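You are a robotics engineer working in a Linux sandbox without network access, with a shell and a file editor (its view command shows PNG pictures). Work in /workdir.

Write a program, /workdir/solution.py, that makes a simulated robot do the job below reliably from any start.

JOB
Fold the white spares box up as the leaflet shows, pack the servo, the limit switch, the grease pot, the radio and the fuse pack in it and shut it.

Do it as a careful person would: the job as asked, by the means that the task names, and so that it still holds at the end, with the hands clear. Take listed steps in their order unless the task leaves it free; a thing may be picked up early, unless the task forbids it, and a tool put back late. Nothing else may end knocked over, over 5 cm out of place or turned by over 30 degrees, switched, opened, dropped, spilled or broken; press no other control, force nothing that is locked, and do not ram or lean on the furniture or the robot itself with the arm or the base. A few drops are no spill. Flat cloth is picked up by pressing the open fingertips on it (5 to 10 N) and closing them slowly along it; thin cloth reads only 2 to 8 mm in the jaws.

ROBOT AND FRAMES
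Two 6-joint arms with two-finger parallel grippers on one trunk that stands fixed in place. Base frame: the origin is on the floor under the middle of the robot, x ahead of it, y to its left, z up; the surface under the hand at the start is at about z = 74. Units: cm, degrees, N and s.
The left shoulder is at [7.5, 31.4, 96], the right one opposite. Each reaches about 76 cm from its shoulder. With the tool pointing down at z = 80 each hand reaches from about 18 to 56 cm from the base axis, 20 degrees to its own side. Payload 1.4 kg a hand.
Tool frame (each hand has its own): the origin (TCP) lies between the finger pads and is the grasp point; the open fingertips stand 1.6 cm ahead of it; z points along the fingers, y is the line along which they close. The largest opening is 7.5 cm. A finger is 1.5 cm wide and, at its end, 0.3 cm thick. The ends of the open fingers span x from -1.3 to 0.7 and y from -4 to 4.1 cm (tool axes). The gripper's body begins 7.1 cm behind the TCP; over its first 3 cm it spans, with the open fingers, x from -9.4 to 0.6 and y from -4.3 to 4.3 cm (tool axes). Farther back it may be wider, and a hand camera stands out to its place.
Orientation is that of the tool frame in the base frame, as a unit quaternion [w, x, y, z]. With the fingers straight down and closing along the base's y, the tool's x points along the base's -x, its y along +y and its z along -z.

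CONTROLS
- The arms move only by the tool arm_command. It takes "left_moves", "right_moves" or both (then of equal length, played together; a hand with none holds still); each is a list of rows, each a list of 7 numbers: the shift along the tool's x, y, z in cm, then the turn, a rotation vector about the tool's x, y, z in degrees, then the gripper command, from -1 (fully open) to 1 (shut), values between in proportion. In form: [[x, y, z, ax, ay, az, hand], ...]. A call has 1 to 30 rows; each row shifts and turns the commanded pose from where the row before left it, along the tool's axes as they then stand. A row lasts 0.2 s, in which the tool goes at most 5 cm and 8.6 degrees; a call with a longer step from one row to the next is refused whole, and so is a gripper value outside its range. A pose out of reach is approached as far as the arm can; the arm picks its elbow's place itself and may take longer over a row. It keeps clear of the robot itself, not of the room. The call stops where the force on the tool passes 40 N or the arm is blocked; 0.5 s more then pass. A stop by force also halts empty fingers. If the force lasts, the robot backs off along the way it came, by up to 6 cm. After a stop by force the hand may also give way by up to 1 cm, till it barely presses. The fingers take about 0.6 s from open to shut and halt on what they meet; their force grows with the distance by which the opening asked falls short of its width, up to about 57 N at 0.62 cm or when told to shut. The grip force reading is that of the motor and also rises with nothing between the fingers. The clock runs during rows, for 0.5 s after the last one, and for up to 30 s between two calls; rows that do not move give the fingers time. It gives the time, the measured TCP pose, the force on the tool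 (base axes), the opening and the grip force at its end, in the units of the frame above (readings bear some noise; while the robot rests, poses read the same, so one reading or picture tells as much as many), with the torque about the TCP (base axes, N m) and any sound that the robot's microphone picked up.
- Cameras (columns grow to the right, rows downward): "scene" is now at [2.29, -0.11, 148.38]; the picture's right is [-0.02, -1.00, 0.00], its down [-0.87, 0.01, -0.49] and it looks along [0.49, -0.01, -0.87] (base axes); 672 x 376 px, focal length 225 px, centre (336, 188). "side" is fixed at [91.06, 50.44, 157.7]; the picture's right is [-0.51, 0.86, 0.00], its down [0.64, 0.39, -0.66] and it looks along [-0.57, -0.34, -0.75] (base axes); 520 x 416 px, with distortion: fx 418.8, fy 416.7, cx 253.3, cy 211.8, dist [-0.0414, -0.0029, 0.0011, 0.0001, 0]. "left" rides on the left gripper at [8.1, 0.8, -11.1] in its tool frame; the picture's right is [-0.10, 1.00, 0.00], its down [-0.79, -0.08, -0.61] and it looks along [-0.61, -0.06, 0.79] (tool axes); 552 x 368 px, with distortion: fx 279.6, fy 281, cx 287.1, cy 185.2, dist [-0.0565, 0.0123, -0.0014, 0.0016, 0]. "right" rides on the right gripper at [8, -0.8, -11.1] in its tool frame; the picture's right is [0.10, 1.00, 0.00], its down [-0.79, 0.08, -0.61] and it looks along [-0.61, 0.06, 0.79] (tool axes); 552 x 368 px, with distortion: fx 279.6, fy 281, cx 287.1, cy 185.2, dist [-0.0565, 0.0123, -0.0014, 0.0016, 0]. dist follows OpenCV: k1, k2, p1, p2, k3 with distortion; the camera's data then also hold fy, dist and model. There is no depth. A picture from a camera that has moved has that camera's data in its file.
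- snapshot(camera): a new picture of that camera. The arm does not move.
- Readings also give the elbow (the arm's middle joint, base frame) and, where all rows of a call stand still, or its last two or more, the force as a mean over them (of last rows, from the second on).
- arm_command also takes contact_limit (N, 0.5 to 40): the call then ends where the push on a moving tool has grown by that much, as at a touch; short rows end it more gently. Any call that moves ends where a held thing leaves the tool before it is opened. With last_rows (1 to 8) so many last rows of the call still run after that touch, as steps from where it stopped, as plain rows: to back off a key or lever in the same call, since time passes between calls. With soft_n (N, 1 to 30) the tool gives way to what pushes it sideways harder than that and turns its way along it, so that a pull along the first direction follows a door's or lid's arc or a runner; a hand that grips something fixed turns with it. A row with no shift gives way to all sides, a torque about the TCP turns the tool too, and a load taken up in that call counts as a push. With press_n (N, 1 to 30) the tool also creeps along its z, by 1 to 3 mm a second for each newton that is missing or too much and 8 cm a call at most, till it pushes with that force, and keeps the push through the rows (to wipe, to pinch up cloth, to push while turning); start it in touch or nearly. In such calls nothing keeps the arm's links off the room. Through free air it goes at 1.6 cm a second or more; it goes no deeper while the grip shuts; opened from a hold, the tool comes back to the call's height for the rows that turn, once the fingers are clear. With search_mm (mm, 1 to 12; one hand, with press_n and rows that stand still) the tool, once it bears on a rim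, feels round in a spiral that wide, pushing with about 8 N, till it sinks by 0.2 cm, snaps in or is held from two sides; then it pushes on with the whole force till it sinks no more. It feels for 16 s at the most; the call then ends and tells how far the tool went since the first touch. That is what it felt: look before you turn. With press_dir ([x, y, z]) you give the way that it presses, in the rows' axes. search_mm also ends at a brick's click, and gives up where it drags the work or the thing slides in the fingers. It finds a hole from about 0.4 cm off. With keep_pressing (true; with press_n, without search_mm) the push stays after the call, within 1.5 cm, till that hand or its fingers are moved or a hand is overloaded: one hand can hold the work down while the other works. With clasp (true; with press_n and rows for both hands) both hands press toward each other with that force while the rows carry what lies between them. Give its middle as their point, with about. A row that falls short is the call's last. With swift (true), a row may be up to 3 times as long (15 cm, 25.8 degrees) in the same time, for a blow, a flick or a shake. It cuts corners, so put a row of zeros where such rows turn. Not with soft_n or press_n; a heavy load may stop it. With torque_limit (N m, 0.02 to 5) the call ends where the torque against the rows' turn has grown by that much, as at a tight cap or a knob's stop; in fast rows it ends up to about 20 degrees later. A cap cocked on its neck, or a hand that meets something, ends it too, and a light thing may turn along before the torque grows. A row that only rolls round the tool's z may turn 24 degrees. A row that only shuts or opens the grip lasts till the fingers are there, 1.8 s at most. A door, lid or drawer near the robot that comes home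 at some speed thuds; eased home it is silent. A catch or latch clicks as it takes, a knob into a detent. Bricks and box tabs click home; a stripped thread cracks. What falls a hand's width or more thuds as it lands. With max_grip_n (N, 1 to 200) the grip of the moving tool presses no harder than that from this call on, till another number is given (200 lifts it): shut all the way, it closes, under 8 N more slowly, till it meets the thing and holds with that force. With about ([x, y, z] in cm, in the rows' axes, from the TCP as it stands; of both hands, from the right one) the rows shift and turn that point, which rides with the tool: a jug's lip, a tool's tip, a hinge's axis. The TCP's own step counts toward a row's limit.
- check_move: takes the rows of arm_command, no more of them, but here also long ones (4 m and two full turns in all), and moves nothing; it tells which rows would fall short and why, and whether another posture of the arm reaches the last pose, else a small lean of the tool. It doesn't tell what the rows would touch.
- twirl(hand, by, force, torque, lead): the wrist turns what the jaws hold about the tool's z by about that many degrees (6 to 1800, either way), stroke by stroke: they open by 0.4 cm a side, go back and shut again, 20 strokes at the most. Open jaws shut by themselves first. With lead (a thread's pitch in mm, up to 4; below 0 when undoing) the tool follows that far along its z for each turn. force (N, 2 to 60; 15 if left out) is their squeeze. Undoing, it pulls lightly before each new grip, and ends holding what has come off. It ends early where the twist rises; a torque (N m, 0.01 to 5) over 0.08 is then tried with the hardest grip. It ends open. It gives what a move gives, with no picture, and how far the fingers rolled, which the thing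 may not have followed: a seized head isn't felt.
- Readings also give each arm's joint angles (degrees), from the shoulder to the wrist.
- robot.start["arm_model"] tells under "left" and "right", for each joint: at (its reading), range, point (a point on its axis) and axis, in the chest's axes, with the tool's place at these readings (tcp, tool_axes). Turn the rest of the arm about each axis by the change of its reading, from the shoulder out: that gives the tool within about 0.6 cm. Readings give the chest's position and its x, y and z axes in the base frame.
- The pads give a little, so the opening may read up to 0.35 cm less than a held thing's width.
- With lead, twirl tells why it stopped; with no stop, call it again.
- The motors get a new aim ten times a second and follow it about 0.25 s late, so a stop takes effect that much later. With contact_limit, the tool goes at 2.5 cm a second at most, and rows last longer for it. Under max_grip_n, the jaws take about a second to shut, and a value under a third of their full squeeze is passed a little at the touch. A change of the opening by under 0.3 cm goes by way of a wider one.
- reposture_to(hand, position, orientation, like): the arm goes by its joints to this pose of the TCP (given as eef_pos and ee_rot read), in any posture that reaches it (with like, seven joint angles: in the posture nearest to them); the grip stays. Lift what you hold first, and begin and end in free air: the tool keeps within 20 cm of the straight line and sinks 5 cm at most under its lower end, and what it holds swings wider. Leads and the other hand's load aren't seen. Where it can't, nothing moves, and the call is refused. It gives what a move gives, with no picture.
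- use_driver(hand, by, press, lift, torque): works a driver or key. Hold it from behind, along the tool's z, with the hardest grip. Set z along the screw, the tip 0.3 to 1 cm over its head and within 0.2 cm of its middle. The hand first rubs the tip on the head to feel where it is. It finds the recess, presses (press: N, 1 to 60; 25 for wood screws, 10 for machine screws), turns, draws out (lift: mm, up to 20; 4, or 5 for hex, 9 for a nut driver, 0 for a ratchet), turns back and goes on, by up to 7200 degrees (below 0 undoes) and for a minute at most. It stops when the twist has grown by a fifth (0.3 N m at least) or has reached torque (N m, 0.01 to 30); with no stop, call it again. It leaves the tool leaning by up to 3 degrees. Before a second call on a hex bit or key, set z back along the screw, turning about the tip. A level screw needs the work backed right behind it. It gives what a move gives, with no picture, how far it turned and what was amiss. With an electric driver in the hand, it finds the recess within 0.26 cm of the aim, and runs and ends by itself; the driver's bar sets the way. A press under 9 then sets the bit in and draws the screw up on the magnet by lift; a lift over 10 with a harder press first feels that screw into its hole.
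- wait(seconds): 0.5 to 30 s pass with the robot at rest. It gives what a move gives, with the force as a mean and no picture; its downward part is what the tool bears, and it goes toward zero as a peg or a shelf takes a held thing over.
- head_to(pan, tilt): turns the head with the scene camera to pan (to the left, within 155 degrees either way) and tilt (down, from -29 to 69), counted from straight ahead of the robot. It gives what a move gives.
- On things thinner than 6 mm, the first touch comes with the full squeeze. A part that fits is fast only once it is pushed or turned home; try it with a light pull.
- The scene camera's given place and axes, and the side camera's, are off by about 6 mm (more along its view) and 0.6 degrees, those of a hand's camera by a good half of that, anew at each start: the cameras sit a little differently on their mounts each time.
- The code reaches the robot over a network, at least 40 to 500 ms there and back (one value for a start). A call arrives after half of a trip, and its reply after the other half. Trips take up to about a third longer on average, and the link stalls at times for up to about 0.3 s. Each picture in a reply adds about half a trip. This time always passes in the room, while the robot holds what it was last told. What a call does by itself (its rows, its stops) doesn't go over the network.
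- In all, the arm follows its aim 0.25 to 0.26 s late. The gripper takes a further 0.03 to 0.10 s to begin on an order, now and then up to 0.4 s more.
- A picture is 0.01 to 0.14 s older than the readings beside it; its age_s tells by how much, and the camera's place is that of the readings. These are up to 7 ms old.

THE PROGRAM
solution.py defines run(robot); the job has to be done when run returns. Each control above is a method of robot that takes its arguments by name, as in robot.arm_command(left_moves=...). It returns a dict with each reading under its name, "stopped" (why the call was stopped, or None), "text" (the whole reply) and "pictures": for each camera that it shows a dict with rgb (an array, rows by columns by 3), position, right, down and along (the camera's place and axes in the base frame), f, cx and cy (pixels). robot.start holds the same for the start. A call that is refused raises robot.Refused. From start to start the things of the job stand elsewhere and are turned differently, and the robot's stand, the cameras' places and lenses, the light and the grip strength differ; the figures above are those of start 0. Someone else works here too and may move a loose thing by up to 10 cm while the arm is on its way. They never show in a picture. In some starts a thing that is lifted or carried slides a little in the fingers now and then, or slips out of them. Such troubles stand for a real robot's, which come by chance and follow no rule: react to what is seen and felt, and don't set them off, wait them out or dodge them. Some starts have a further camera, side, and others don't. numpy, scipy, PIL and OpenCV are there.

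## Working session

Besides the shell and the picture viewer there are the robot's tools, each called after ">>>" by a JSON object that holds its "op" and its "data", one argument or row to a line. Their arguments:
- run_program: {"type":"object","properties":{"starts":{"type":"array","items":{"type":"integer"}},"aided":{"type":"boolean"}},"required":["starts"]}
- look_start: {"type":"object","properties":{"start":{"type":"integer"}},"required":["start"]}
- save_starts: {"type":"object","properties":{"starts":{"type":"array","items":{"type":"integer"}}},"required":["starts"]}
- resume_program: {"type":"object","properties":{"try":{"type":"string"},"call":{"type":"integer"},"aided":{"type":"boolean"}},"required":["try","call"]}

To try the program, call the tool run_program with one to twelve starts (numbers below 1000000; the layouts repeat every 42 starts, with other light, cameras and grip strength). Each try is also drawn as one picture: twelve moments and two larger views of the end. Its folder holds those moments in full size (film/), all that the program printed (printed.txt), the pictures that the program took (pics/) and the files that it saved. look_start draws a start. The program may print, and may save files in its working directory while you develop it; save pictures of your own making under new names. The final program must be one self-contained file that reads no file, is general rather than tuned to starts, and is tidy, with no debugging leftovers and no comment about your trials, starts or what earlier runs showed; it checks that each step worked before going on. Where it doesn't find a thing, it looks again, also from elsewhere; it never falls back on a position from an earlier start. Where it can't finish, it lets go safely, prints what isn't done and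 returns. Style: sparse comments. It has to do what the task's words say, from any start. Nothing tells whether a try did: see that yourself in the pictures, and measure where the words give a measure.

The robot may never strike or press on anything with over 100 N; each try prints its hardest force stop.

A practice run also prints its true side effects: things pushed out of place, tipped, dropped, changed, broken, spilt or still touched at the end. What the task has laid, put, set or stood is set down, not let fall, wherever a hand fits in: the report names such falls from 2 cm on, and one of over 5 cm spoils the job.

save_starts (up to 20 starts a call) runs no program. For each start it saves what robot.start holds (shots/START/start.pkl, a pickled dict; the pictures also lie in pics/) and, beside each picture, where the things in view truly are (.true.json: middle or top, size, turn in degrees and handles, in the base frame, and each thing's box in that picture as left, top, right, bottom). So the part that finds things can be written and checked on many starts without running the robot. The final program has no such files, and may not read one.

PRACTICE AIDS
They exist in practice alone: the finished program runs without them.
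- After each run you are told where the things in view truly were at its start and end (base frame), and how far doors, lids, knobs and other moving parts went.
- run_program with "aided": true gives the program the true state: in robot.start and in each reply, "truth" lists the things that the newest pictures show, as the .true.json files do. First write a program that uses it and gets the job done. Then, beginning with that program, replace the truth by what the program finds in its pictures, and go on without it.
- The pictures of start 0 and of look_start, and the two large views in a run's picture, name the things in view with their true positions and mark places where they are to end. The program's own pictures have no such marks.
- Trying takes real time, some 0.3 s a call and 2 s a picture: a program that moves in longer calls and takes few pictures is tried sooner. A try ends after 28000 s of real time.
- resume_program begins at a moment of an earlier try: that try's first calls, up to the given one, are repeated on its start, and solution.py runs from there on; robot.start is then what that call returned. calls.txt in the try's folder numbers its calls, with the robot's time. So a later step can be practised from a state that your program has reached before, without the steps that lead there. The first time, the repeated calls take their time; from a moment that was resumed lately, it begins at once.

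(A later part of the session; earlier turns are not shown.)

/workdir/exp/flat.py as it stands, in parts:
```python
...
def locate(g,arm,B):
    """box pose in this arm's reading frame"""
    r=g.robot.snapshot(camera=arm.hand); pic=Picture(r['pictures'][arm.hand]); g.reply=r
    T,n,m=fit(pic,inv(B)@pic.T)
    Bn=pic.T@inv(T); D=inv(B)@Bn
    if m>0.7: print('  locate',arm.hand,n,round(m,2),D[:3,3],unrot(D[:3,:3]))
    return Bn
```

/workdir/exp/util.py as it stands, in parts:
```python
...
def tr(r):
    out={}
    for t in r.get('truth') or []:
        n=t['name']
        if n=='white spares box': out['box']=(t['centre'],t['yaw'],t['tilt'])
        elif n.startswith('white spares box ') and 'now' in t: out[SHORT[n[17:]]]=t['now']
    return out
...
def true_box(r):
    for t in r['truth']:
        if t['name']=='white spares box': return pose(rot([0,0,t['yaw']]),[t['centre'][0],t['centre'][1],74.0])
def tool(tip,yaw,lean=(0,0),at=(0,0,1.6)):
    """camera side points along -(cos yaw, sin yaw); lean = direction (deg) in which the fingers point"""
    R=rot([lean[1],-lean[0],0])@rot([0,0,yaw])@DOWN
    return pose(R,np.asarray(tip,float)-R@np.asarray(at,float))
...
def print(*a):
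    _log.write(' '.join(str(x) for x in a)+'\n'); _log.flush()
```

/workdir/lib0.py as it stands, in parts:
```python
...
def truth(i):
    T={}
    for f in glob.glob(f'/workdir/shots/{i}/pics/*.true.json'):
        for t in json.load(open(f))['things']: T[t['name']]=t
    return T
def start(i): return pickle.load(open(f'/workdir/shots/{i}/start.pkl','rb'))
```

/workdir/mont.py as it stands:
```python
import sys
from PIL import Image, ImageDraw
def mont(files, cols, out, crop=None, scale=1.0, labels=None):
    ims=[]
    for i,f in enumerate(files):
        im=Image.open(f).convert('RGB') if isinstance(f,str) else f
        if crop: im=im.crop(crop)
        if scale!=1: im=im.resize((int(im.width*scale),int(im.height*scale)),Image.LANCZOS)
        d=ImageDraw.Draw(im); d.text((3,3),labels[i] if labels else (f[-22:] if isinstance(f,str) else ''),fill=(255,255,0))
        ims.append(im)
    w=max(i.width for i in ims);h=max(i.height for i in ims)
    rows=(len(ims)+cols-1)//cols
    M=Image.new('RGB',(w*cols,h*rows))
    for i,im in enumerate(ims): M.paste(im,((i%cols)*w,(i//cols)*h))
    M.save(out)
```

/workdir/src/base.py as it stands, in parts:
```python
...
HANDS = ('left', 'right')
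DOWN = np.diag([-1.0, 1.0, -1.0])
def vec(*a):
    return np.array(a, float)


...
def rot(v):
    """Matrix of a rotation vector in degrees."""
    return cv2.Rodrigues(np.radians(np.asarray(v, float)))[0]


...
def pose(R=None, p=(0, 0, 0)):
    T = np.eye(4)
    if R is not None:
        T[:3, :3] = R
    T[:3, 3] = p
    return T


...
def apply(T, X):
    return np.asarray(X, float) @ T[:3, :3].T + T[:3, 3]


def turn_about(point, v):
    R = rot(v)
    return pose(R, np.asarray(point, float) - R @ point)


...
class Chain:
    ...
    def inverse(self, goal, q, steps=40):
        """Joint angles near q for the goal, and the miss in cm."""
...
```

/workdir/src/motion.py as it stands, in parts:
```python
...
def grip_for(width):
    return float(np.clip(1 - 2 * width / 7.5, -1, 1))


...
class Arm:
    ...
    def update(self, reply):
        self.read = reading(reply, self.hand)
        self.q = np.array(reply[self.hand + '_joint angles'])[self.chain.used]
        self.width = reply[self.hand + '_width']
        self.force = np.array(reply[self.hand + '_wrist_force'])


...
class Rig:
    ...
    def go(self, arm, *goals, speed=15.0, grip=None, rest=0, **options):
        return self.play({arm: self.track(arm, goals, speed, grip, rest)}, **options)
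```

View /workdir/v/a.png

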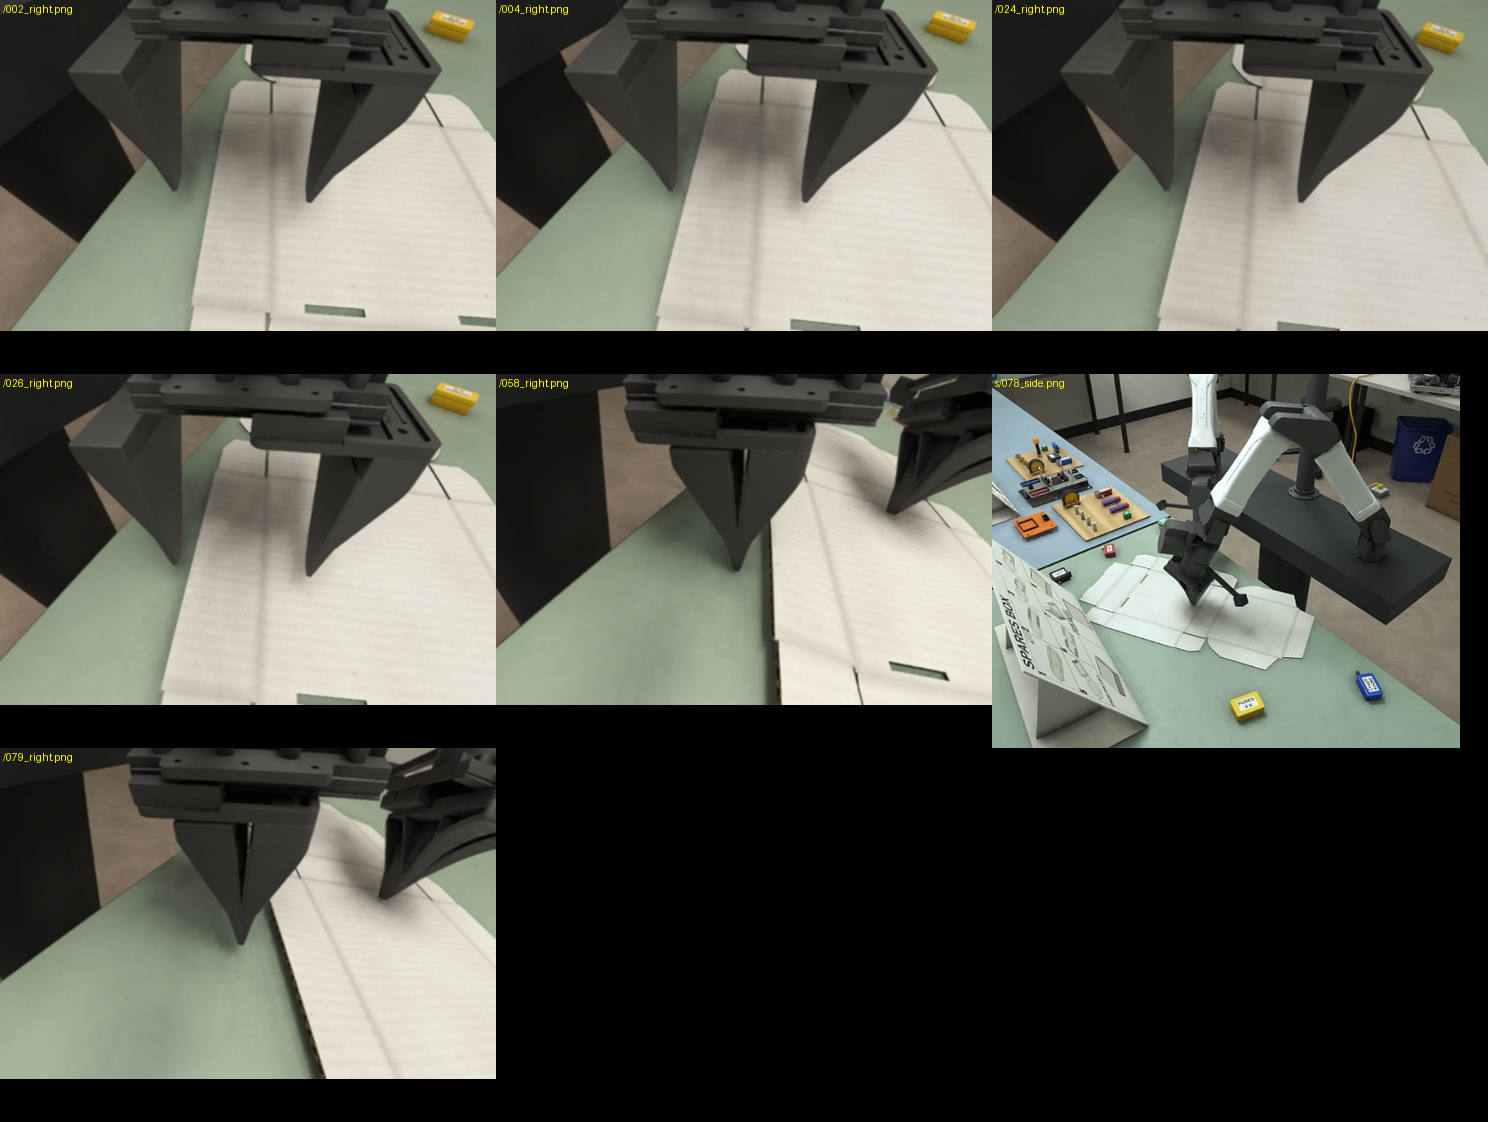

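```bash
cd /workdir; cat >> exp/util.py <<'EOF'
def hinge_frame(B,origin,out):
    x=vec(*out,0); return B@pose(np.array([x,np.cross([0,0,1],x),[0,0,1]]).T,(*origin,0))
def hand(H,x,y,z,side,roll=0,pitch=0,at=(0,0,1.6)):
    """closing axis across the hinge; camera on side*y; roll>0: body leans inward; pitch>0: fingers point away from the camera side"""
    R=rot([0,-roll,0])@rot([-side*pitch,0,0])@rot([0,0,-90*side])@DOWN
    return H@pose(R,vec(x,y,z)-R@vec(*at))
EOF
cat > exp/e6.py <<'EOF'
def run(robot):
    g=Rig(robot); L,R=g.arms['left'],g.arms['right']
    B0=true_box(robot.start)
    def snap(c): g.reply=robot.snapshot(camera=c)
    def touch(a,F):
        for i in range(20):
            if a.force[2]>F-1.5: break
            g.go(a,pose(None,(0,0,-np.clip((F-a.force[2])/25,0.1,0.4)))@a.aim,speed=2)
    for a,key,o,out,side,N,S in[(R,'Ns',(-8.65,-2),(-1,0),1,28,20),(L,'Fs',(8.65,4),(1,0),1,28,20)]:
        def st(): return f"{tr(g.reply).get(key,-99):.1f}/{g.reply[a.hand+'_gripper_force']:.0f}/{a.width:.2f}/{a.force[2]:.0f}"
        B=B0
        for k in range(3):
            H=lambda: hinge_frame(B,o,out)
            th=tr(g.reply).get(key,0) if k else 0
            x=4.92*np.cos(np.radians(th))+0.8-3.75
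            g.go(a,hand(H(),x,0,7,side,-2.5),grip=-1)
            if k==0: B=locate(g,a,B)
            g.go(a,hand(H(),x,0,2.5,side,-2.5),speed=6)
            if k==0: B=locate(g,a,B)
            g.go(a,hand(H(),x,0,0.5,side,-2.5),speed=3);touch(a,N-4);s=[st()]
            g.go(a,a.aim,grip=grip_for(5.3),max_grip_n=S,rest=3);s.append(st())
            touch(a,N)
            for j in range(12):
                A=a.aim;p=apply(A,[0,-a.width/2*side,1.6]);dz=np.clip((N-a.force[2])/25,-0.2,0.3)+0.08
                if (H()[:3,0]@(p-apply(A,[0,0,1.6])))>0: p=apply(A,[0,a.width/2*side,1.6])
                t=g.go(a,*[pose(None,(0,0,-dz*i/3))@turn_about(p,H()[:3,1]*-1.33*i)@A for i in range(1,4)],speed=5.1);s.append(st())
                if g.reply[a.hand+'_gripper_force']<2 or t: break
                if k==0 and j in(1,3): snap(a.hand)
            snap(a.hand)
            g.go(a,pose(None,(0,0,0.5))@a.aim,grip=-1,speed=5,rest=2);s.append(st())
            g.go(a,pose(None,(0,0,6))@a.aim);s.append(st())
            print(key,' '.join(s),tr(g.reply)['box'])
            if tr(g.reply)[key]>40: break
        g.go(a,pose(None,(0,-15 if a is R else 15,10))@a.aim)
EOF
./b src/base.py src/motion.py exp/util.py exp/flat.py exp/e6.py
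```

```text
(no output)
```

>>> {"op": "run_program", "data": {
  "starts": [13],
  "aided": true
}}

```text
start 13: the program ran to its end; ended at 189 s after 152 calls; force stops 0; side effects: none; picture: runs/014_start13/film.png
truly, at the start (base frame, cm): white spares box middle [41.7, 1.5, 74.1], turned 18.0 degrees; servo middle [62.0, -21.9, 75.0], turned 0.0 degrees; white spares box inside top [41.7, 1.7, 74.3], turned 18.0 degrees; limit switch middle [46.9, -24.4, 74.9], turned -113.0 degrees; grease pot middle [27.3, -25.6, 75.2], turned -82.0 degrees; radio middle [28.4, 48.6, 75.0], turned -118.0 degrees; fuse pack middle [50.3, 37.4, 75.1], turned 163.0 degrees; white spares box left front ear middle [34.8, -13.0, 74.1], turned to -0.0 degrees (shut 90.0, open 0.0); white spares box wall top middle [46.1, -12.2, 74.1], turned to -0.0 degrees (shut 90.0, open 0.0); white spares box inner wall middle [47.0, -14.8, 74.1], turned to 0.0 degrees (shut 90.0, open 0.0); white spares box front wall middle [45.3, -9.5, 74.1], turned to -0.0 degrees (shut 90.0, open 0.0); white spares box left side middle [31.2, -1.8, 74.1], turned to 0.0 degrees (shut 90.0, open 0.0); line sensor middle [34.0, -36.5, 75.8], turned -90.0 degrees; long spacer middle [45.0, -36.4, 76.3], turned -90.0 degrees; white spares box lid flap middle [31.6, 33.3, 74.1], turned to 0.0 degrees (shut 90.0, open 0.0); white spares box right front ear middle [55.9, -6.3, 74.1], turned to -0.0 degrees (shut 90.0, open 0.0)
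truly, at the end (base frame, cm): white spares box middle [42.1, 1.5, 74.2], turned 18.0 degrees; servo middle [62.0, -21.9, 75.0], turned 0.0 degrees; white spares box inside top [42.1, 1.7, 74.3], turned 18.0 degrees; limit switch middle [46.9, -24.4, 74.9], turned -113.0 degrees; grease pot middle [27.3, -25.6, 75.2], turned -82.0 degrees; radio middle [28.4, 48.6, 75.0], turned -118.0 degrees; fuse pack middle [50.3, 37.4, 75.1], turned 163.0 degrees; white spares box right lid wing middle [44.8, 26.6, 74.2], turned to 0.2 degrees (shut 90.0, open 0.0); white spares box left front ear middle [35.2, -13.0, 74.9], turned to 0.0 degrees (shut 90.0, open 0.0); white spares box lid middle [35.2, 23.2, 74.1], turned to 0.0 degrees (shut 90.0, open 0.0); white spares box right back ear middle [49.2, 15.9, 74.3], turned to 2.4 degrees (shut 90.0, open 0.0); white spares box wall top middle [46.5, -12.2, 74.2], turned to -0.0 degrees (shut 90.0, open 0.0); white spares box inner wall middle [47.3, -14.8, 74.2], turned to -0.0 degrees (shut 90.0, open 0.0); white spares box front wall middle [45.6, -9.6, 74.2], turned to 0.1 degrees (shut 90.0, open 0.0); white spares box lid flap middle [32.0, 33.3, 74.1], turned to -0.0 degrees (shut 90.0, open 0.0); white spares box left side middle [31.6, -1.8, 74.9], turned to 16.6 degrees (shut 90.0, open 0.0)
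truly, parts that move: white spares box left front ear turns from 90 (shut) to 0 (open) degrees: -0 at the start, -0 to -0 on the way, 0 at the end; white spares box wall top turns from 90 (shut) to 0 (open) degrees: -0 at the start, -0 to -0 on the way, -0 at the end; white spares box inner wall turns from 90 (shut) to 0 (open) degrees: 0 at the start, 0 to 0 on the way, -0 at the end; white spares box front wall turns from 90 (shut) to 0 (open) degrees: -0 at the start, -0 to 0.2 on the way, 0.1 at the end; white spares box left side turns from 90 (shut) to 0 (open) degrees: 0 at the start, 0 to 41 on the way, 16.6 at the end; white spares box lid flap turns from 90 (shut) to 0 (open) degrees: 0 at the start, 0 to 0 on the way, -0 at the end; white spares box right front ear turns from 90 (shut) to 0 (open) degrees: -0 at the start, -0 to -0 on the way, 0 at the end; white spares box left back ear turns from 90 (shut) to 0 (open) degrees: 0 at the start, 0 to 0.1 on the way, 0 at the end
```

```bash
cd /workdir; ./show | cut -c1-400
```

```text
/workdir/runs/014_start13
Ns 0.0/0/7.49/25 0.1/16/6.51/25 4.7/16/6.50/25 10.0/16/6.50/25 15.4/16/6.44/24 21.0/16/6.39/25 26.5/11/6.16/25 8.2/0/5.27/24 8.2/0/7.40/21 8.2/0/7.46/-3 ([41.5, 1.4, 74.1], 18.0, 0)
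Ns 8.2/0/7.44/23 8.1/16/6.64/22 13.6/16/6.59/25 19.2/15/6.56/26 24.7/16/6.45/25 30.5/15/6.31/26 35.0/10/5.80/25 35.5/1/5.33/23 13.0/0/7.41/20 13.0/0/7.50/-3 ([41.7, 1.4, 74.2], 18.0, 0)
Ns 13.0/0/7.49/24 12.9/16/6.81/23 17.9/16/6.79/23 23.8/16/6.72/27 29.7/16/6.62/25 35.7/12/6.43/24 40.8/9/5.71/23 41.0/1/5.35/24 16.7/0/7.44/21 16.7/0/7.51/-3 ([41.7, 1.3, 74.1], 18.0, 0)
   !! left hand out of reach, approached as far as the arm can: row 17 (row 17: joint 4 at its end (1 is at the shoulder); short by 1.3 cm and 2.0 degrees)
  locate left 126 0.74 [ 1.29 -2.7   0.98] [-6.2  -0.32 -2.44]
   !! left hand out of reach, approached as far as the arm can: row 5 (row 5: joint 4 at its end (1 is at the shoulder); short by 1.0 cm and 1.0 degrees)
  locate left 50 0.73 [-1.84 10.87  2.91] [ 8.62 -4.95 -0.19]
Fs 0.1/0/7.51/23 0.4/16/6.52/24 3.1/16/6.52/31 1.0/0/5.63/32 1.0/0/7.49/27 1.0/0/7.49/-4 ([41.8, 1.3, 74.1], 18.0, 0)
Fs 1.0/0/7.48/24 1.1/16/6.57/23 3.6/15/6.55/30 6.7/16/6.55/31 10.1/16/6.49/31 12.9/15/6.48/33 0.1/0/5.47/34 0.1/0/7.41/30 0.1/0/7.45/-3 ([42.0, 1.5, 74.2], 18.0, 0)
Fs 0.1/0/7.40/23 0.5/16/6.79/22 3.0/16/6.76/30 0.7/0/6.14/30 0.7/0/7.43/27 0.7/0/7.45/-4 ([42.1, 1.5, 74.2], 18.0, 0)
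```

```bash
cd /workdir; cat > exp/e7.py <<'EOF'
def run(robot):
    g=Rig(robot); L,R=g.arms['left'],g.arms['right']
    B0=true_box(robot.start)
    def snap(c): g.reply=robot.snapshot(camera=c)
    def touch(a,F):
        for i in range(20):
            if a.force[2]>F-1.5: break
            g.go(a,pose(None,(0,0,-np.clip((F-a.force[2])/25,0.1,0.4)))@a.aim,speed=2)
    for a,key,o,out,side,N,S in[(R,'Ns',(-8.65,-2),(-1,0),1,25,8)]:
        def st(): return f"{tr(g.reply).get(key,-99):.1f}/{g.reply[a.hand+'_gripper_force']:.0f}/{a.width:.2f}/{a.force[2]:.0f}"
        B=B0
        for k in range(4):
            H=lambda: hinge_frame(B,o,out)
            th=tr(g.reply).get(key,0) if k else 0
            x=4.92*np.cos(np.radians(th))+0.8-3.75
            g.go(a,hand(H(),x,0,7,side,-2.5),grip=-1)
            if k==0: B=locate(g,a,B)
            g.go(a,hand(H(),x,0,2.5,side,-2.5),speed=6)
            if k==0: B=locate(g,a,B)
            g.go(a,hand(H(),x,0,0.5,side,-2.5),speed=3);touch(a,N-2);s=[st()]
            g.go(a,a.aim,grip=grip_for(4),max_grip_n=18,rest=3);s.append(st())
            for j in range(12):
                A=a.aim;p=apply(A,[0,-a.width/2*side,1.6]);dz=np.clip((N-a.force[2])/25,-0.2,0.3)+0.08
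                if (H()[:3,0]@(p-apply(A,[0,0,1.6])))>0: p=apply(A,[0,a.width/2*side,1.6])
                t=g.go(a,*[pose(None,(0,0,-dz*i/3))@turn_about(p,H()[:3,1]*-1.33*i)@A for i in range(1,4)],speed=5.1,max_grip_n=18 if j<2 else S);s.append(st())
                if g.reply[a.hand+'_gripper_force']<1 or t: break
            snap(a.hand)
            g.go(a,pose(None,(0,0,0.5))@a.aim,grip=-1,speed=5,rest=2,max_grip_n=200);s.append(st())
            g.go(a,pose(None,(0,0,6))@a.aim);s.append(st())
            print(key,' '.join(s),tr(g.reply)['box'])
            if tr(g.reply)[key]>50: break
EOF
./b src/base.py src/motion.py exp/util.py exp/flat.py exp/e7.py
```

```text
(no output)
```

>>> {"op": "run_program", "data": {
  "starts": [13],
  "aided": true
}}

```text
start 13: the program ran to its end; ended at 112 s after 78 calls; force stops 2, the hardest at 49 N; side effects: none; picture: runs/015_start13/film.png
truly, at the start (base frame, cm): white spares box middle [41.7, 1.5, 74.1], turned 18.0 degrees; servo middle [62.0, -21.9, 75.0], turned 0.0 degrees; white spares box inside top [41.7, 1.7, 74.3], turned 18.0 degrees; limit switch middle [46.9, -24.4, 74.9], turned -113.0 degrees; grease pot middle [27.3, -25.6, 75.2], turned -82.0 degrees; radio middle [28.4, 48.6, 75.0], turned -118.0 degrees; fuse pack middle [50.3, 37.4, 75.1], turned 163.0 degrees; white spares box left front ear middle [34.8, -13.0, 74.1], turned to -0.0 degrees (shut 90.0, open 0.0); white spares box wall top middle [46.1, -12.2, 74.1], turned to -0.0 degrees (shut 90.0, open 0.0); white spares box inner wall middle [47.0, -14.8, 74.1], turned to 0.0 degrees (shut 90.0, open 0.0); white spares box front wall middle [45.3, -9.5, 74.1], turned to -0.0 degrees (shut 90.0, open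 0.0); white spares box left side middle [31.2, -1.8, 74.1], turned to 0.0 degrees (shut 90.0, open 0.0); line sensor middle [34.0, -36.5, 75.8], turned -90.0 degrees; long spacer middle [45.0, -36.4, 76.3], turned -90.0 degrees; white spares box lid flap middle [31.6, 33.3, 74.1], turned to 0.0 degrees (shut 90.0, open 0.0); white spares box right front ear middle [55.9, -6.3, 74.1], turned to -0.0 degrees (shut 90.0, open 0.0)
truly, at the end (base frame, cm): white spares box middle [43.3, 0.9, 74.2], turned 9.0 degrees; servo middle [62.0, -21.9, 75.0], turned 0.0 degrees; white spares box inside top [43.3, 1.0, 74.3], turned 9.0 degrees; limit switch middle [46.9, -24.4, 74.9], turned -113.0 degrees; grease pot middle [27.3, -25.6, 75.2], turned -82.0 degrees; radio middle [28.4, 48.6, 75.0], turned -118.0 degrees; fuse pack middle [50.3, 37.4, 75.1], turned 163.0 degrees; white spares box left side middle [32.7, -0.7, 75.4], turned to 30.3 degrees (shut 90.0, open 0.0); white spares box left front ear middle [34.4, -12.3, 75.4], turned to -0.0 degrees (shut 90.0, open 0.0); white spares box front wall middle [45.1, -10.6, 74.2], turned to 0.1 degrees (shut 90.0, open 0.0); white spares box left back ear middle [31.0, 10.7, 75.4], turned to 0.0 degrees (shut 90.0, open 0.0); white spares box wall top middle [45.5, -13.4, 74.2], turned to -0.1 degrees (shut 90.0, open 0.0); white spares box inner wall middle [45.9, -16.1, 74.2], turned to -0.0 degrees (shut 90.0, open 0.0); white spares box back wall middle [41.6, 12.4, 74.2], turned to -0.0 degrees (shut 90.0, open 0.0); white spares box right side middle [54.3, 2.5, 74.2], turned to 0.2 degrees (shut 90.0, open 0.0); white spares box right front ear middle [56.1, -9.1, 74.2], turned to 0.1 degrees (shut 90.0, open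 0.0)
truly, parts that move: white spares box left front ear turns from 90 (shut) to 0 (open) degrees: -0 at the start, -0 to -0 on the way, -0 at the end; white spares box wall top turns from 90 (shut) to 0 (open) degrees: -0 at the start, -0.1 to -0 on the way, -0.1 at the end; white spares box inner wall turns from 90 (shut) to 0 (open) degrees: 0 at the start, 0 to 0 on the way, -0 at the end; white spares box front wall turns from 90 (shut) to 0 (open) degrees: -0 at the start, -0 to 0.7 on the way, 0.1 at the end; white spares box left side turns from 90 (shut) to 0 (open) degrees: 0 at the start, 0 to 60.9 on the way, 30.3 at the end; white spares box lid flap turns from 90 (shut) to 0 (open) degrees: 0 at the start, 0 to 0 on the way, 0 at the end; white spares box right front ear turns from 90 (shut) to 0 (open) degrees: -0 at the start, -0 to 0.2 on the way, 0.1 at the end; white spares box left back ear turns from 90 (shut) to 0 (open) degrees: 0 at the start, 0 to 0.1 on the way, 0 at the end
```

```bash
cd /workdir; ./show | cut -c1-400
```

```text
/workdir/runs/015_start13
Ns 0.0/0/7.49/22 0.0/16/6.59/24 4.7/14/6.58/22 10.5/15/6.54/23 15.6/9/6.50/24 3.3/0/6.29/20 3.3/0/7.44/17 3.3/0/7.52/-3 ([41.3, 1.3, 74.1], 17.0, 0)
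   !! stopped in row 3 (right hand): the force on the tool passed its limit at 46 N (the readings are from after the stop); the commanded pose is now the measured one
   !! right hand out of reach, approached as far as the arm can: row 1 (row 1: joint 4 at its end (1 is at the shoulder); short by 2.1 cm and 0.0 degrees)
Ns 3.3/0/7.51/23 3.4/15/6.84/22 8.4/14/6.84/22 14.3/14/6.79/23 19.9/6/6.66/23 25.7/10/6.61/24 31.2/6/6.55/23 36.7/8/6.43/22 42.3/6/6.26/21 47.4/4/6.09/22 21.0/0/6.76/11 21.0/0/7.47/5 21.0/0/7.53/-4 ([42.6, 1.2, 74.1], 13.0, 0)
   !! stopped in row 3 (right hand): the force on the tool passed its limit at 49 N (the readings are from after the stop); the commanded pose is now the measured one
   !! right hand out of reach, approached as far as the arm can: row 1 (row 1: joint 4 at its end (1 is at the shoulder); short by 2.1 cm and 0.0 degrees)
Ns 21.0/0/7.52/22 21.0/15/6.37/22 26.2/14/6.29/23 32.4/12/6.05/21 37.1/9/5.65/24 42.2/5/5.55/24 46.5/5/5.22/21 47.2/7/4.57/19 50.5/11/4.30/21 54.2/10/4.30/20 26.2/0/5.18/11 25.5/0/7.38/11 25.5/0/7.51/-2 ([44.0, 1.4, 74.1], 9.0, 0)
   !! stopped in row 3 (right hand): the held thing left the tool; the commanded pose is now the measured one
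   !! right hand out of reach, approached as far as the arm can: row 1 (row 1: joint 4 at its end (1 is at the shoulder); short by 0.7 cm and 0.0 degrees)
Ns 25.5/0/7.51/24 25.6/15/4.92/24 30.8/13/4.55/23 35.1/14/4.32/23 38.9/10/4.32/21 43.2/9/4.32/24 48.2/7/4.28/24 52.5/5/4.21/22 56.6/4/4.21/22 60.9/3/4.17/6 30.3/0/7.39/6 30.3/0/7.49/-3 ([43.3, 0.9, 74.2], 9.0, 0)
```

```bash
cd /workdir; tail -4 runs/015_start13/calls.txt | cut -c1-200; cat >> exp/util.py <<'EOF'
def resumed(robot,n):
    s=pickle.load(open(f'/workdir/shots/{n}/start.pkl','rb')); now=robot.start
    print('start keys',[k for k in now if 'left' not in k and 'right' not in k])
    robot.start=s; g=Rig(robot); robot.start=now
    g.reply=r=robot.wait(seconds=0.5)
    for a in g.arms.values(): a.update(r); a.aim=a.read.copy(); a.grip=grip_for(a.width)
    return g
EOF
cat > exp/e8.py <<'EOF'
def run(robot):
    g=resumed(robot,13); L,R=g.arms['left'],g.arms['right']
    def snap(c): g.reply=robot.snapshot(camera=c)
    snap('side')
    B=true_box(g.reply)
    def touch(a,F):
        for i in range(20):
            if a.force[2]>F-1.5: break
            g.go(a,pose(None,(0,0,-np.clip((F-a.force[2])/25,0.1,0.4)))@a.aim,speed=2)
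    H=hinge_frame(B,(-8.65,-3),(-1,0))
    g.go(R,hand(H,6,0,8,1,-10,10),grip=1,max_grip_n=200)
    g.go(L,B@tool([1,11,12],-90,(0,-25)),grip=-1)
    g.go(L,B@tool([1,11,2],-90,(0,-25)));touch(L,18)
    snap('right');snap('side')
    def P(th,r,dz=0,roll=0): return hand(H,r*np.cos(np.radians(th)),0,r*np.sin(np.radians(th))+dz+0.6,1,roll,10)
    def st(): return f"{tr(g.reply).get('Ns',-99):.1f}"
    g.go(R,hand(H,6,0,1.3,1,-15,10),speed=6)
    g.go(R,P(25,5.2,-1.2,-15),speed=4);print(st())
    g.go(R,*[P(t,5.1,-1.2,-15) for t in(35,45,55,65,75)],speed=4);print(st(),tr(g.reply)['box'])
    g.go(R,P(100,3.7));print(st())
    last=100
    for m,w in((100,0),(115,0),(115,10),(130,0),(145,0),(160,0),(160,10)):
        g.go(R,*[P(t,3.7) for t in np.linspace(60 if last!=100 else 100,m,5)],speed=5);s=[st()]
        if w: g.reply=robot.wait(seconds=w);s.append(st())
        g.go(R,*[P(t,3.7) for t in np.linspace(m,45,5)],speed=6);s.append(st())
        g.reply=robot.wait(seconds=5);s.append(st())
        print(m,w,s,tr(g.reply)['box']);last=0
    snap('right');snap('side')
    for k in range(3): g.reply=robot.wait(seconds=30);print(st())
EOF
./b src/base.py src/motion.py exp/util.py exp/flat.py exp/e8.py
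```

```text
75 109.3 s arm_command
76 109.5 s snapshot
77 110.7 s arm_command
78 111.6 s arm_command
```

>>> {"op": "resume_program", "data": {
  "try": "runs/015_start13",
  "call": 78,
  "aided": true
}}

```text
start 13: the program ran to its end; ended at 313 s after 44 calls; force stops 2, the hardest at 50 N; side effects: spares back is still touched; picture: runs/016_start13/film.png
truly, at the start (base frame, cm): white spares box middle [41.7, 1.5, 74.1], turned 18.0 degrees; servo middle [62.0, -21.9, 75.0], turned 0.0 degrees; white spares box inside top [41.7, 1.7, 74.3], turned 18.0 degrees; limit switch middle [46.9, -24.4, 74.9], turned -113.0 degrees; grease pot middle [27.3, -25.6, 75.2], turned -82.0 degrees; radio middle [28.4, 48.6, 75.0], turned -118.0 degrees; fuse pack middle [50.3, 37.4, 75.1], turned 163.0 degrees; white spares box left front ear middle [34.8, -13.0, 74.1], turned to -0.0 degrees (shut 90.0, open 0.0); white spares box wall top middle [46.1, -12.2, 74.1], turned to -0.0 degrees (shut 90.0, open 0.0); white spares box inner wall middle [47.0, -14.8, 74.1], turned to 0.0 degrees (shut 90.0, open 0.0); white spares box front wall middle [45.3, -9.5, 74.1], turned to -0.0 degrees (shut 90.0, open 0.0); white spares box left side middle [31.2, -1.8, 74.1], turned to 0.0 degrees (shut 90.0, open 0.0); line sensor middle [34.0, -36.5, 75.8], turned -90.0 degrees; long spacer middle [45.0, -36.4, 76.3], turned -90.0 degrees; white spares box lid flap middle [31.6, 33.3, 74.1], turned to 0.0 degrees (shut 90.0, open 0.0); white spares box right front ear middle [55.9, -6.3, 74.1], turned to -0.0 degrees (shut 90.0, open 0.0)
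truly, at the end (base frame, cm): white spares box middle [46.2, 1.5, 74.3], turned 18.0 degrees; servo middle [62.0, -21.9, 75.0], turned 0.0 degrees; white spares box inside top [46.2, 1.7, 74.5], turned 18.0 degrees; limit switch middle [46.9, -24.4, 74.9], turned -113.0 degrees; grease pot middle [27.3, -25.6, 75.2], turned -82.0 degrees; radio middle [28.4, 48.6, 75.0], turned -118.0 degrees; fuse pack middle [50.3, 37.4, 75.1], turned 163.0 degrees; white spares box back wall middle [42.6, 12.6, 74.1], turned to 1.1 degrees (shut 90.0, open 0.0); white spares box left side middle [35.9, -1.8, 75.6], turned to 30.6 degrees (shut 90.0, open 0.0); white spares box lid middle [39.2, 23.1, 74.1], turned to 0.0 degrees (shut 90.0, open 0.0); white spares box left front ear middle [39.6, -13.0, 75.8], turned to 0.1 degrees (shut 90.0, open 0.0); white spares box right back ear middle [53.2, 15.9, 74.2], turned to 1.2 degrees (shut 90.0, open 0.0); white spares box left back ear middle [32.4, 9.2, 75.4], turned to 1.1 degrees (shut 90.0, open 0.0); white spares box right lid wing middle [48.7, 26.6, 74.2], turned to 0.2 degrees (shut 90.0, open 0.0); white spares box left lid wing middle [29.5, 20.3, 74.2], turned to 0.3 degrees (shut 90.0, open 0.0); white spares box right side middle [56.8, 4.9, 74.3], turned to 0.4 degrees (shut 90.0, open 0.0)
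truly, parts that move: white spares box left front ear turns from 90 (shut) to 0 (open) degrees: -0 at the start, -0 to 0.1 on the way, 0.1 at the end; white spares box wall top turns from 90 (shut) to 0 (open) degrees: -0 at the start, -0.1 to -0 on the way, -0.1 at the end; white spares box inner wall turns from 90 (shut) to 0 (open) degrees: 0 at the start, -0.1 to 0 on the way, -0.1 at the end; white spares box front wall turns from 90 (shut) to 0 (open) degrees: -0 at the start, -0 to 0.5 on the way, -0 at the end; white spares box left side turns from 90 (shut) to 0 (open) degrees: 0 at the start, 0 to 60.8 on the way, 30.6 at the end; white spares box lid flap turns from 90 (shut) to 0 (open) degrees: 0 at the start, 0 to 0 on the way, 0 at the end; white spares box right front ear turns from 90 (shut) to 0 (open) degrees: -0 at the start, -0 to 0.2 on the way, 0.2 at the end; white spares box left back ear turns from 90 (shut) to 0 (open) degrees: 0 at the start, 0 to 1.4 on the way, 1.1 at the end
```

```bash
cd /workdir; ./show | cut -c1-400
```

```text
/workdir/runs/016_start13
start keys ['stopped', 'text', 'time', 'chest position', 'chest axes', 'head pan, tilt', 'stops so far', 'truth', 'pictures', 'arm_model']
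30.4
45.0 ([44.5, 1.2, 74.8], 15.0, 4)
56.1
100 0 ['50.6', '30.8', '30.8'] ([46.2, 1.6, 74.4], 18.0, 2)
115 0 ['30.8', '30.8', '30.8'] ([46.2, 1.6, 74.4], 18.0, 2)
115 10 ['30.8', '30.8', '30.8', '30.8'] ([46.2, 1.6, 74.4], 18.0, 2)
130 0 ['30.8', '30.8', '30.7'] ([46.2, 1.6, 74.4], 18.0, 2)
145 0 ['30.7', '30.7', '30.7'] ([46.2, 1.6, 74.4], 18.0, 2)
160 0 ['30.7', '30.7', '30.7'] ([46.2, 1.6, 74.4], 18.0, 2)
160 10 ['30.7', '30.7', '30.7', '30.7'] ([46.2, 1.6, 74.4], 18.0, 1)
30.7
30.6
30.6
```

View /workdir/v/a.png

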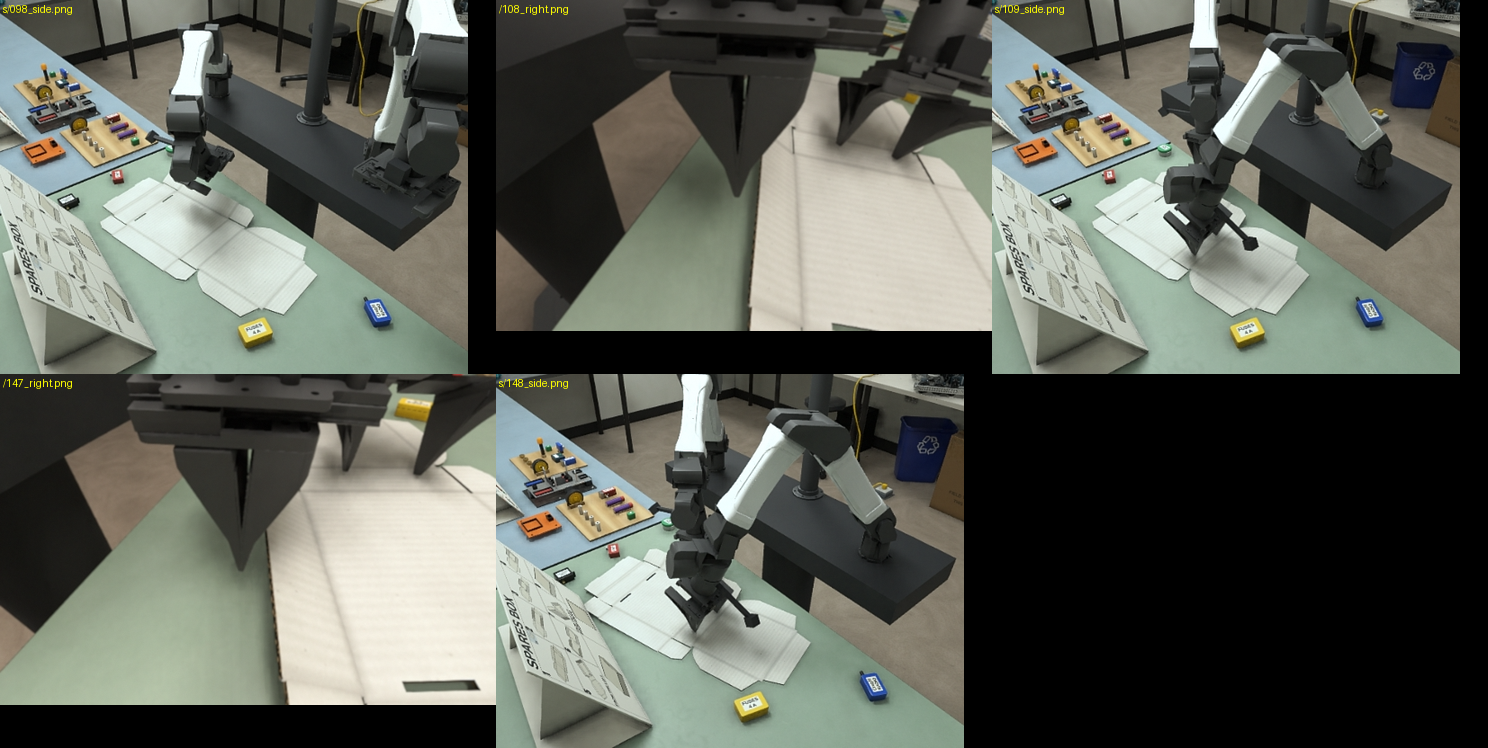

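```bash
cd /workdir; cat runs/016_start13/printed.txt | head; cat runs/016_start13/calls.txt | tail -50 | head -30 | tr '\n' ';'
```

```text
73 107.0 s arm_command;74 108.2 s arm_command;75 109.5 s arm_command;76 109.6 s snapshot;77 110.8 s arm_command;78 111.9 s arm_command;79 113.0 s wait;80 113.2 s snapshot;81 114.8 s arm_command;82 118.5 s arm_command;83 119.9 s arm_command;84 120.7 s arm_command;85 121.5 s arm_command;86 122.4 s arm_command;87 123.2 s arm_command;88 124.1 s arm_command;89 124.3 s snapshot;90 124.5 s snapshot;91 126.3 s arm_command;92 127.6 s arm_command;93 130.2 s arm_command;94 131.3 s arm_command;95 132.9 s arm_command;96 134.5 s arm_command;97 140.1 s wait;98 141.7 s arm_command;99 143.3 s arm_command;100 149.0 s wait;101 150.6 s arm_command;102 161.2 s wait;
```

```bash
cd /workdir; cat > off.py <<'EOF'
import os,sys
os.chdir('/tmp'); 
exec(open('/workdir/src/base.py').read()); exec(open('/workdir/src/motion.py').read()); exec(open('/workdir/exp/util.py').read())
del print
os.chdir('/workdir')
S=pickle.load(open('shots/13/start.pkl','rb'))
ARM={h:Arm(h,S) for h in HANDS}
def reach(h,T):
    a=ARM[h]; best=(None,9)
    base=a.chain.points[0]; az=np.degrees(np.arctan2(T[1,3]-base[1],T[0,3]-base[0]))
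    for j6 in(0,80,-80):
        q,e=a.chain.inverse(T,vec(az,30,80,60,90,j6)*0+np.r_[a.q[:5],j6])
        if e<0.05: return q,e
        if e<best[1]: best=(q,e)
    return best
EOF
cat > /tmp/t.py <<'EOF'
exec(open('/workdir/off.py').read())
for h in HANDS: print(h,ARM[h].chain.lo,ARM[h].chain.hi,ARM[h].q); print(ARM[h].chain.points.round(1)); print(ARM[h].chain.axes.round(2)); print(ARM[h].chain.tool.round(2))
B=pose(rot([0,0,9]),[43.3,0.9,74])
for h,side in(('left',1),('right',1),('left',-1),('right',-1)):
  for name,o,out in(('near',(-8.65,-3),(-1,0)),('far',(8.65,3),(1,0))):
    H=hinge_frame(B,o,out)
    for pitch in(-20,0,20):
        ok=[r for r in range(-60,71,10) if reach(h,hand(H,-2*np.sin(np.radians(r)),0,2*np.cos(np.radians(r)),side,r,pitch))[1]<0.05]
        print(h,side,name,pitch,(ok[0],ok[-1],len(ok)) if ok else None)
EOF
python3 /tmp/t.py
```

```text
left [-148.  -88.    2.  -88.    2. -118.] [173. 118. 175.  88. 178. 118.] [-36.4   4.7  92.5  82.8  90.4 -35.9]
[[  6.   30.   91.9]
 [  7.6  31.2  96. ]
 [  9.4  32.5 122.3]
 [ 29.5  47.3 125.2]
 [ 32.7  49.7 117.8]
 [ 29.5  47.4 114.3]]
[[ 0.    0.   -1.  ]
 [-0.59  0.81  0.  ]
 [-0.59  0.81  0.  ]
 [-0.59  0.81  0.  ]
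 [ 0.81  0.59  0.  ]
 [ 0.   -0.01  1.  ]]
[[ -1.    -0.01  -0.    25.08]
 [ -0.01   1.     0.01  47.4 ]
 [  0.     0.01  -1.   101.18]
 [  0.     0.     0.     1.  ]]
right [-148.  -88.    2.  -88.    2. -118.] [173. 118. 175.  88. 178. 118.] [21.3 21.  86.  72.6 89.5 20.7]
[[  6.  -30.   91.9]
 [  7.9 -29.3  96. ]
 [ 16.7 -25.8 120.6]
 [ 40.1 -16.7 119.3]
 [ 43.9 -15.3 111.9]
 [ 40.2 -16.7 108.3]]
[[ 0.    0.    1.  ]
 [-0.36  0.93  0.  ]
 [-0.36  0.93  0.  ]
 [-0.36  0.93  0.  ]
 [-0.93 -0.36 -0.01]
 [ 0.    0.01 -1.  ]]
[[ -1.    -0.01   0.    35.86]
 [ -0.01   1.     0.01 -16.57]
 [ -0.     0.01  -1.    95.21]
 [  0.     0.     0.     1.  ]]
left 1 near -20 None
left 1 near 0 None
left 1 near 20 None
left 1 far -20 (30, 70, 5)
left 1 far 0 (10, 70, 7)
left 1 far 20 (-10, 70, 9)
right 1 near -20 (-60, 10, 8)
right 1 near 0 (-60, 20, 9)
right 1 near 20 (-60, 30, 10)
right 1 far -20 (0, 70, 8)
right 1 far 0 (10, 70, 7)
right 1 far 20 (70, 70, 1)
left -1 near -20 (-60, -20, 5)
left -1 near 0 (-60, 10, 8)
left -1 near 20 (-60, 40, 11)
left -1 far -20 (-20, 70, 6)
left -1 far 0 (70, 70, 1)
left -1 far 20 None
right -1 near -20 (-50, 40, 10)
right -1 near 0 (0, 30, 4)
right -1 near 20 None
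right -1 far -20 (40, 70, 4)
right -1 far 0 (20, 70, 6)
right -1 far 20 (10, 70, 7)
```

```bash
cd /workdir; python3 -c "
from lib0 import *
o=[]
for i in range(42):
    T=truth(i); b=T['white spares box']; p=T.get('parts board')
    o.append((p['centre'][0]-18 if p else -1,i,b['centre'][0],b['centre'][1],b['yaw'],p['yaw']+90 if p else 0))
for r in sorted(o): print('%.0f #%d (%.0f,%.0f) %.0f t%.0f'%r,end=' | ')
"
```

```text
-1 #1 (42,4) -12 t0 | -1 #2 (51,4) 2 t0 | -1 #5 (39,-7) -17 t0 | -1 #6 (48,-5) 1 t0 | -1 #7 (46,3) 23 t0 | -1 #8 (38,-1) 8 t0 | -1 #9 (49,7) 33 t0 | -1 #10 (43,5) 14 t0 | -1 #12 (49,-12) -6 t0 | -1 #13 (42,2) 18 t0 | -1 #14 (44,0) 29 t0 | -1 #18 (50,0) 2 t0 | -1 #19 (47,10) -1 t0 | -1 #20 (42,-7) 32 t0 | -1 #21 (41,3) 9 t0 | -1 #22 (38,5) -4 t0 | -1 #23 (46,2) 17 t0 | -1 #25 (36,10) -14 t0 | -1 #26 (43,-4) -7 t0 | -1 #29 (41,9) 15 t0 | -1 #32 (43,2) -26 t0 | -1 #34 (49,-8) 11 t0 | -1 #35 (45,12) -17 t0 | -1 #36 (42,-5) 11 t0 | -1 #37 (44,0) -19 t0 | -1 #39 (46,4) -20 t0 | 16 #30 (33,10) 13 t0 | 20 #0 (38,10) 18 t0 | 20 #17 (36,8) 25 t0 | 20 #38 (38,-2) -4 t0 | 20 #41 (36,4) 10 t0 | 26 #3 (43,-4) -15 t0 | 26 #16 (46,-14) -5 t0 | 26 #24 (46,6) -25 t0 | 26 #28 (40,-4) -10 t0 | 26 #40 (46,3) -15 t0 | 30 #4 (46,12) -12 t0 | 30 #15 (53,6) 12 t0 | 30 #27 (46,5) -11 t0 | 30 #31 (47,15) 36 t0 | 30 #33 (50,19) -179 t0 | 36 #11 (51,6) 16 t0 | 
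```

```bash
cd /workdir; grep -n "mos" fit0.py | head; python3 -c "
import numpy as np; m=np.load('v/mos.npy'); print(m.shape,m.dtype,np.nanmax(m))"; sed -n 1,200p fit0.py | tail -25
```

```text
57:    np.save('v/mos.npy',im)
(720, 1440, 3) uint8 255
        def res(x): return ((pic.project(P[ok],T@pose(rot(x[:3]),x[3:]))-tg[ok])*n[ok]).sum(1)
        r=least_squares(lambda x:np.r_[res(x),x*0.3],np.zeros(6),loss='cauchy',f_scale=max(rng/5,0.7))
        T=T@pose(rot(r.x[:3]),r.x[3:])
    return T,ok.sum(),np.median(np.abs(res(r.x)))
from lib0 import start
s0=start(0); MT={h:inv(pose(quat_matrix(s0[h+'_ee_rot']),s0[h+'_eef_pos']))@Picture(s0['pictures'][h]).T for h in HANDS}
if __name__=='__main__':
    B=pose(rot([0,0,18]),[38.1,9.9,74]); acc=[]
    s=24; v,u=np.meshgrid(np.arange(38,-22,-1/s),np.arange(15,-15,-1/s)); X=np.stack([u,v,0*u+0.28],-1)
    num=0;den=0
    for t in [f'L{i}' for i in range(8)]+[f'R{i}' for i in range(6)]+['G0','G1','G2','G3','G4','F0']:
        r=pickle.load(open(f'runs/005_start0/{t}.pkl','rb')); h=list(r['pictures'])[0]; pic=Picture(r['pictures'][h])
        T,n,m=fit(pic,inv(B)@pic.T)
        H=pic.T@inv(MT[h]); Ht=B@T@inv(pic.T)@H
        print(t,n,round(m,2),'tcp',H[:3,3].round(1),'err',(Ht[:3,3]-H[:3,3]).round(2),unrot(Ht[:3,:3]@H[:3,:3].T).round(1),'tool',unrot(H[:3,:3].T@Ht[:3,:3]).round(1))
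        C=apply(inv(T),X); m=pic.pixels(C).astype(np.float32)
        ok=cv2.erode((pic.rgb.mean(2)>95).astype(np.uint8),np.ones((7,7)),borderValue=0).astype(np.float32)
        w=cv2.remap(ok,m,None,cv2.INTER_LINEAR)*(C[...,2]>3)/np.linalg.norm(C,axis=2)**8
        num=num+cv2.remap(pic.rgb,m,None,cv2.INTER_CUBIC)*w[...,None];den=den+w[...,None]
    im=(num/(den+1e-30)).astype(np.uint8)
    im=np.clip((im.astype(float)-90)*1.6,0,255).astype(np.uint8)
    np.save('v/mos.npy',im)
    for a,b,k in segs():
        cv2.line(im,(int((38-a[1])*s),int((15-a[0])*s)),(int((38-b[1])*s),int((15-b[0])*s)),(255,0,0),1)
    Image.fromarray(im).save('v/a.png')
```

```bash
cd /workdir; python3 -c "
import numpy as np,cv2; m=np.load('v/mos.npy').copy()
for v in range(-20,38,5): cv2.putText(m,str(v),((38-v)*24-8,12),0,0.45,(255,0,0)); cv2.line(m,((38-v)*24,14),((38-v)*24,24),(255,0,0))
for u in range(-10,11,5): cv2.putText(m,str(u),(12,(15-u)*24+4),0,0.45,(255,0,0)); cv2.line(m,(0,(15-u)*24),(10,(15-u)*24),(255,0,0))
cv2.imwrite('v/b.png',m[...,::-1])"
```

```text
(no output)
```

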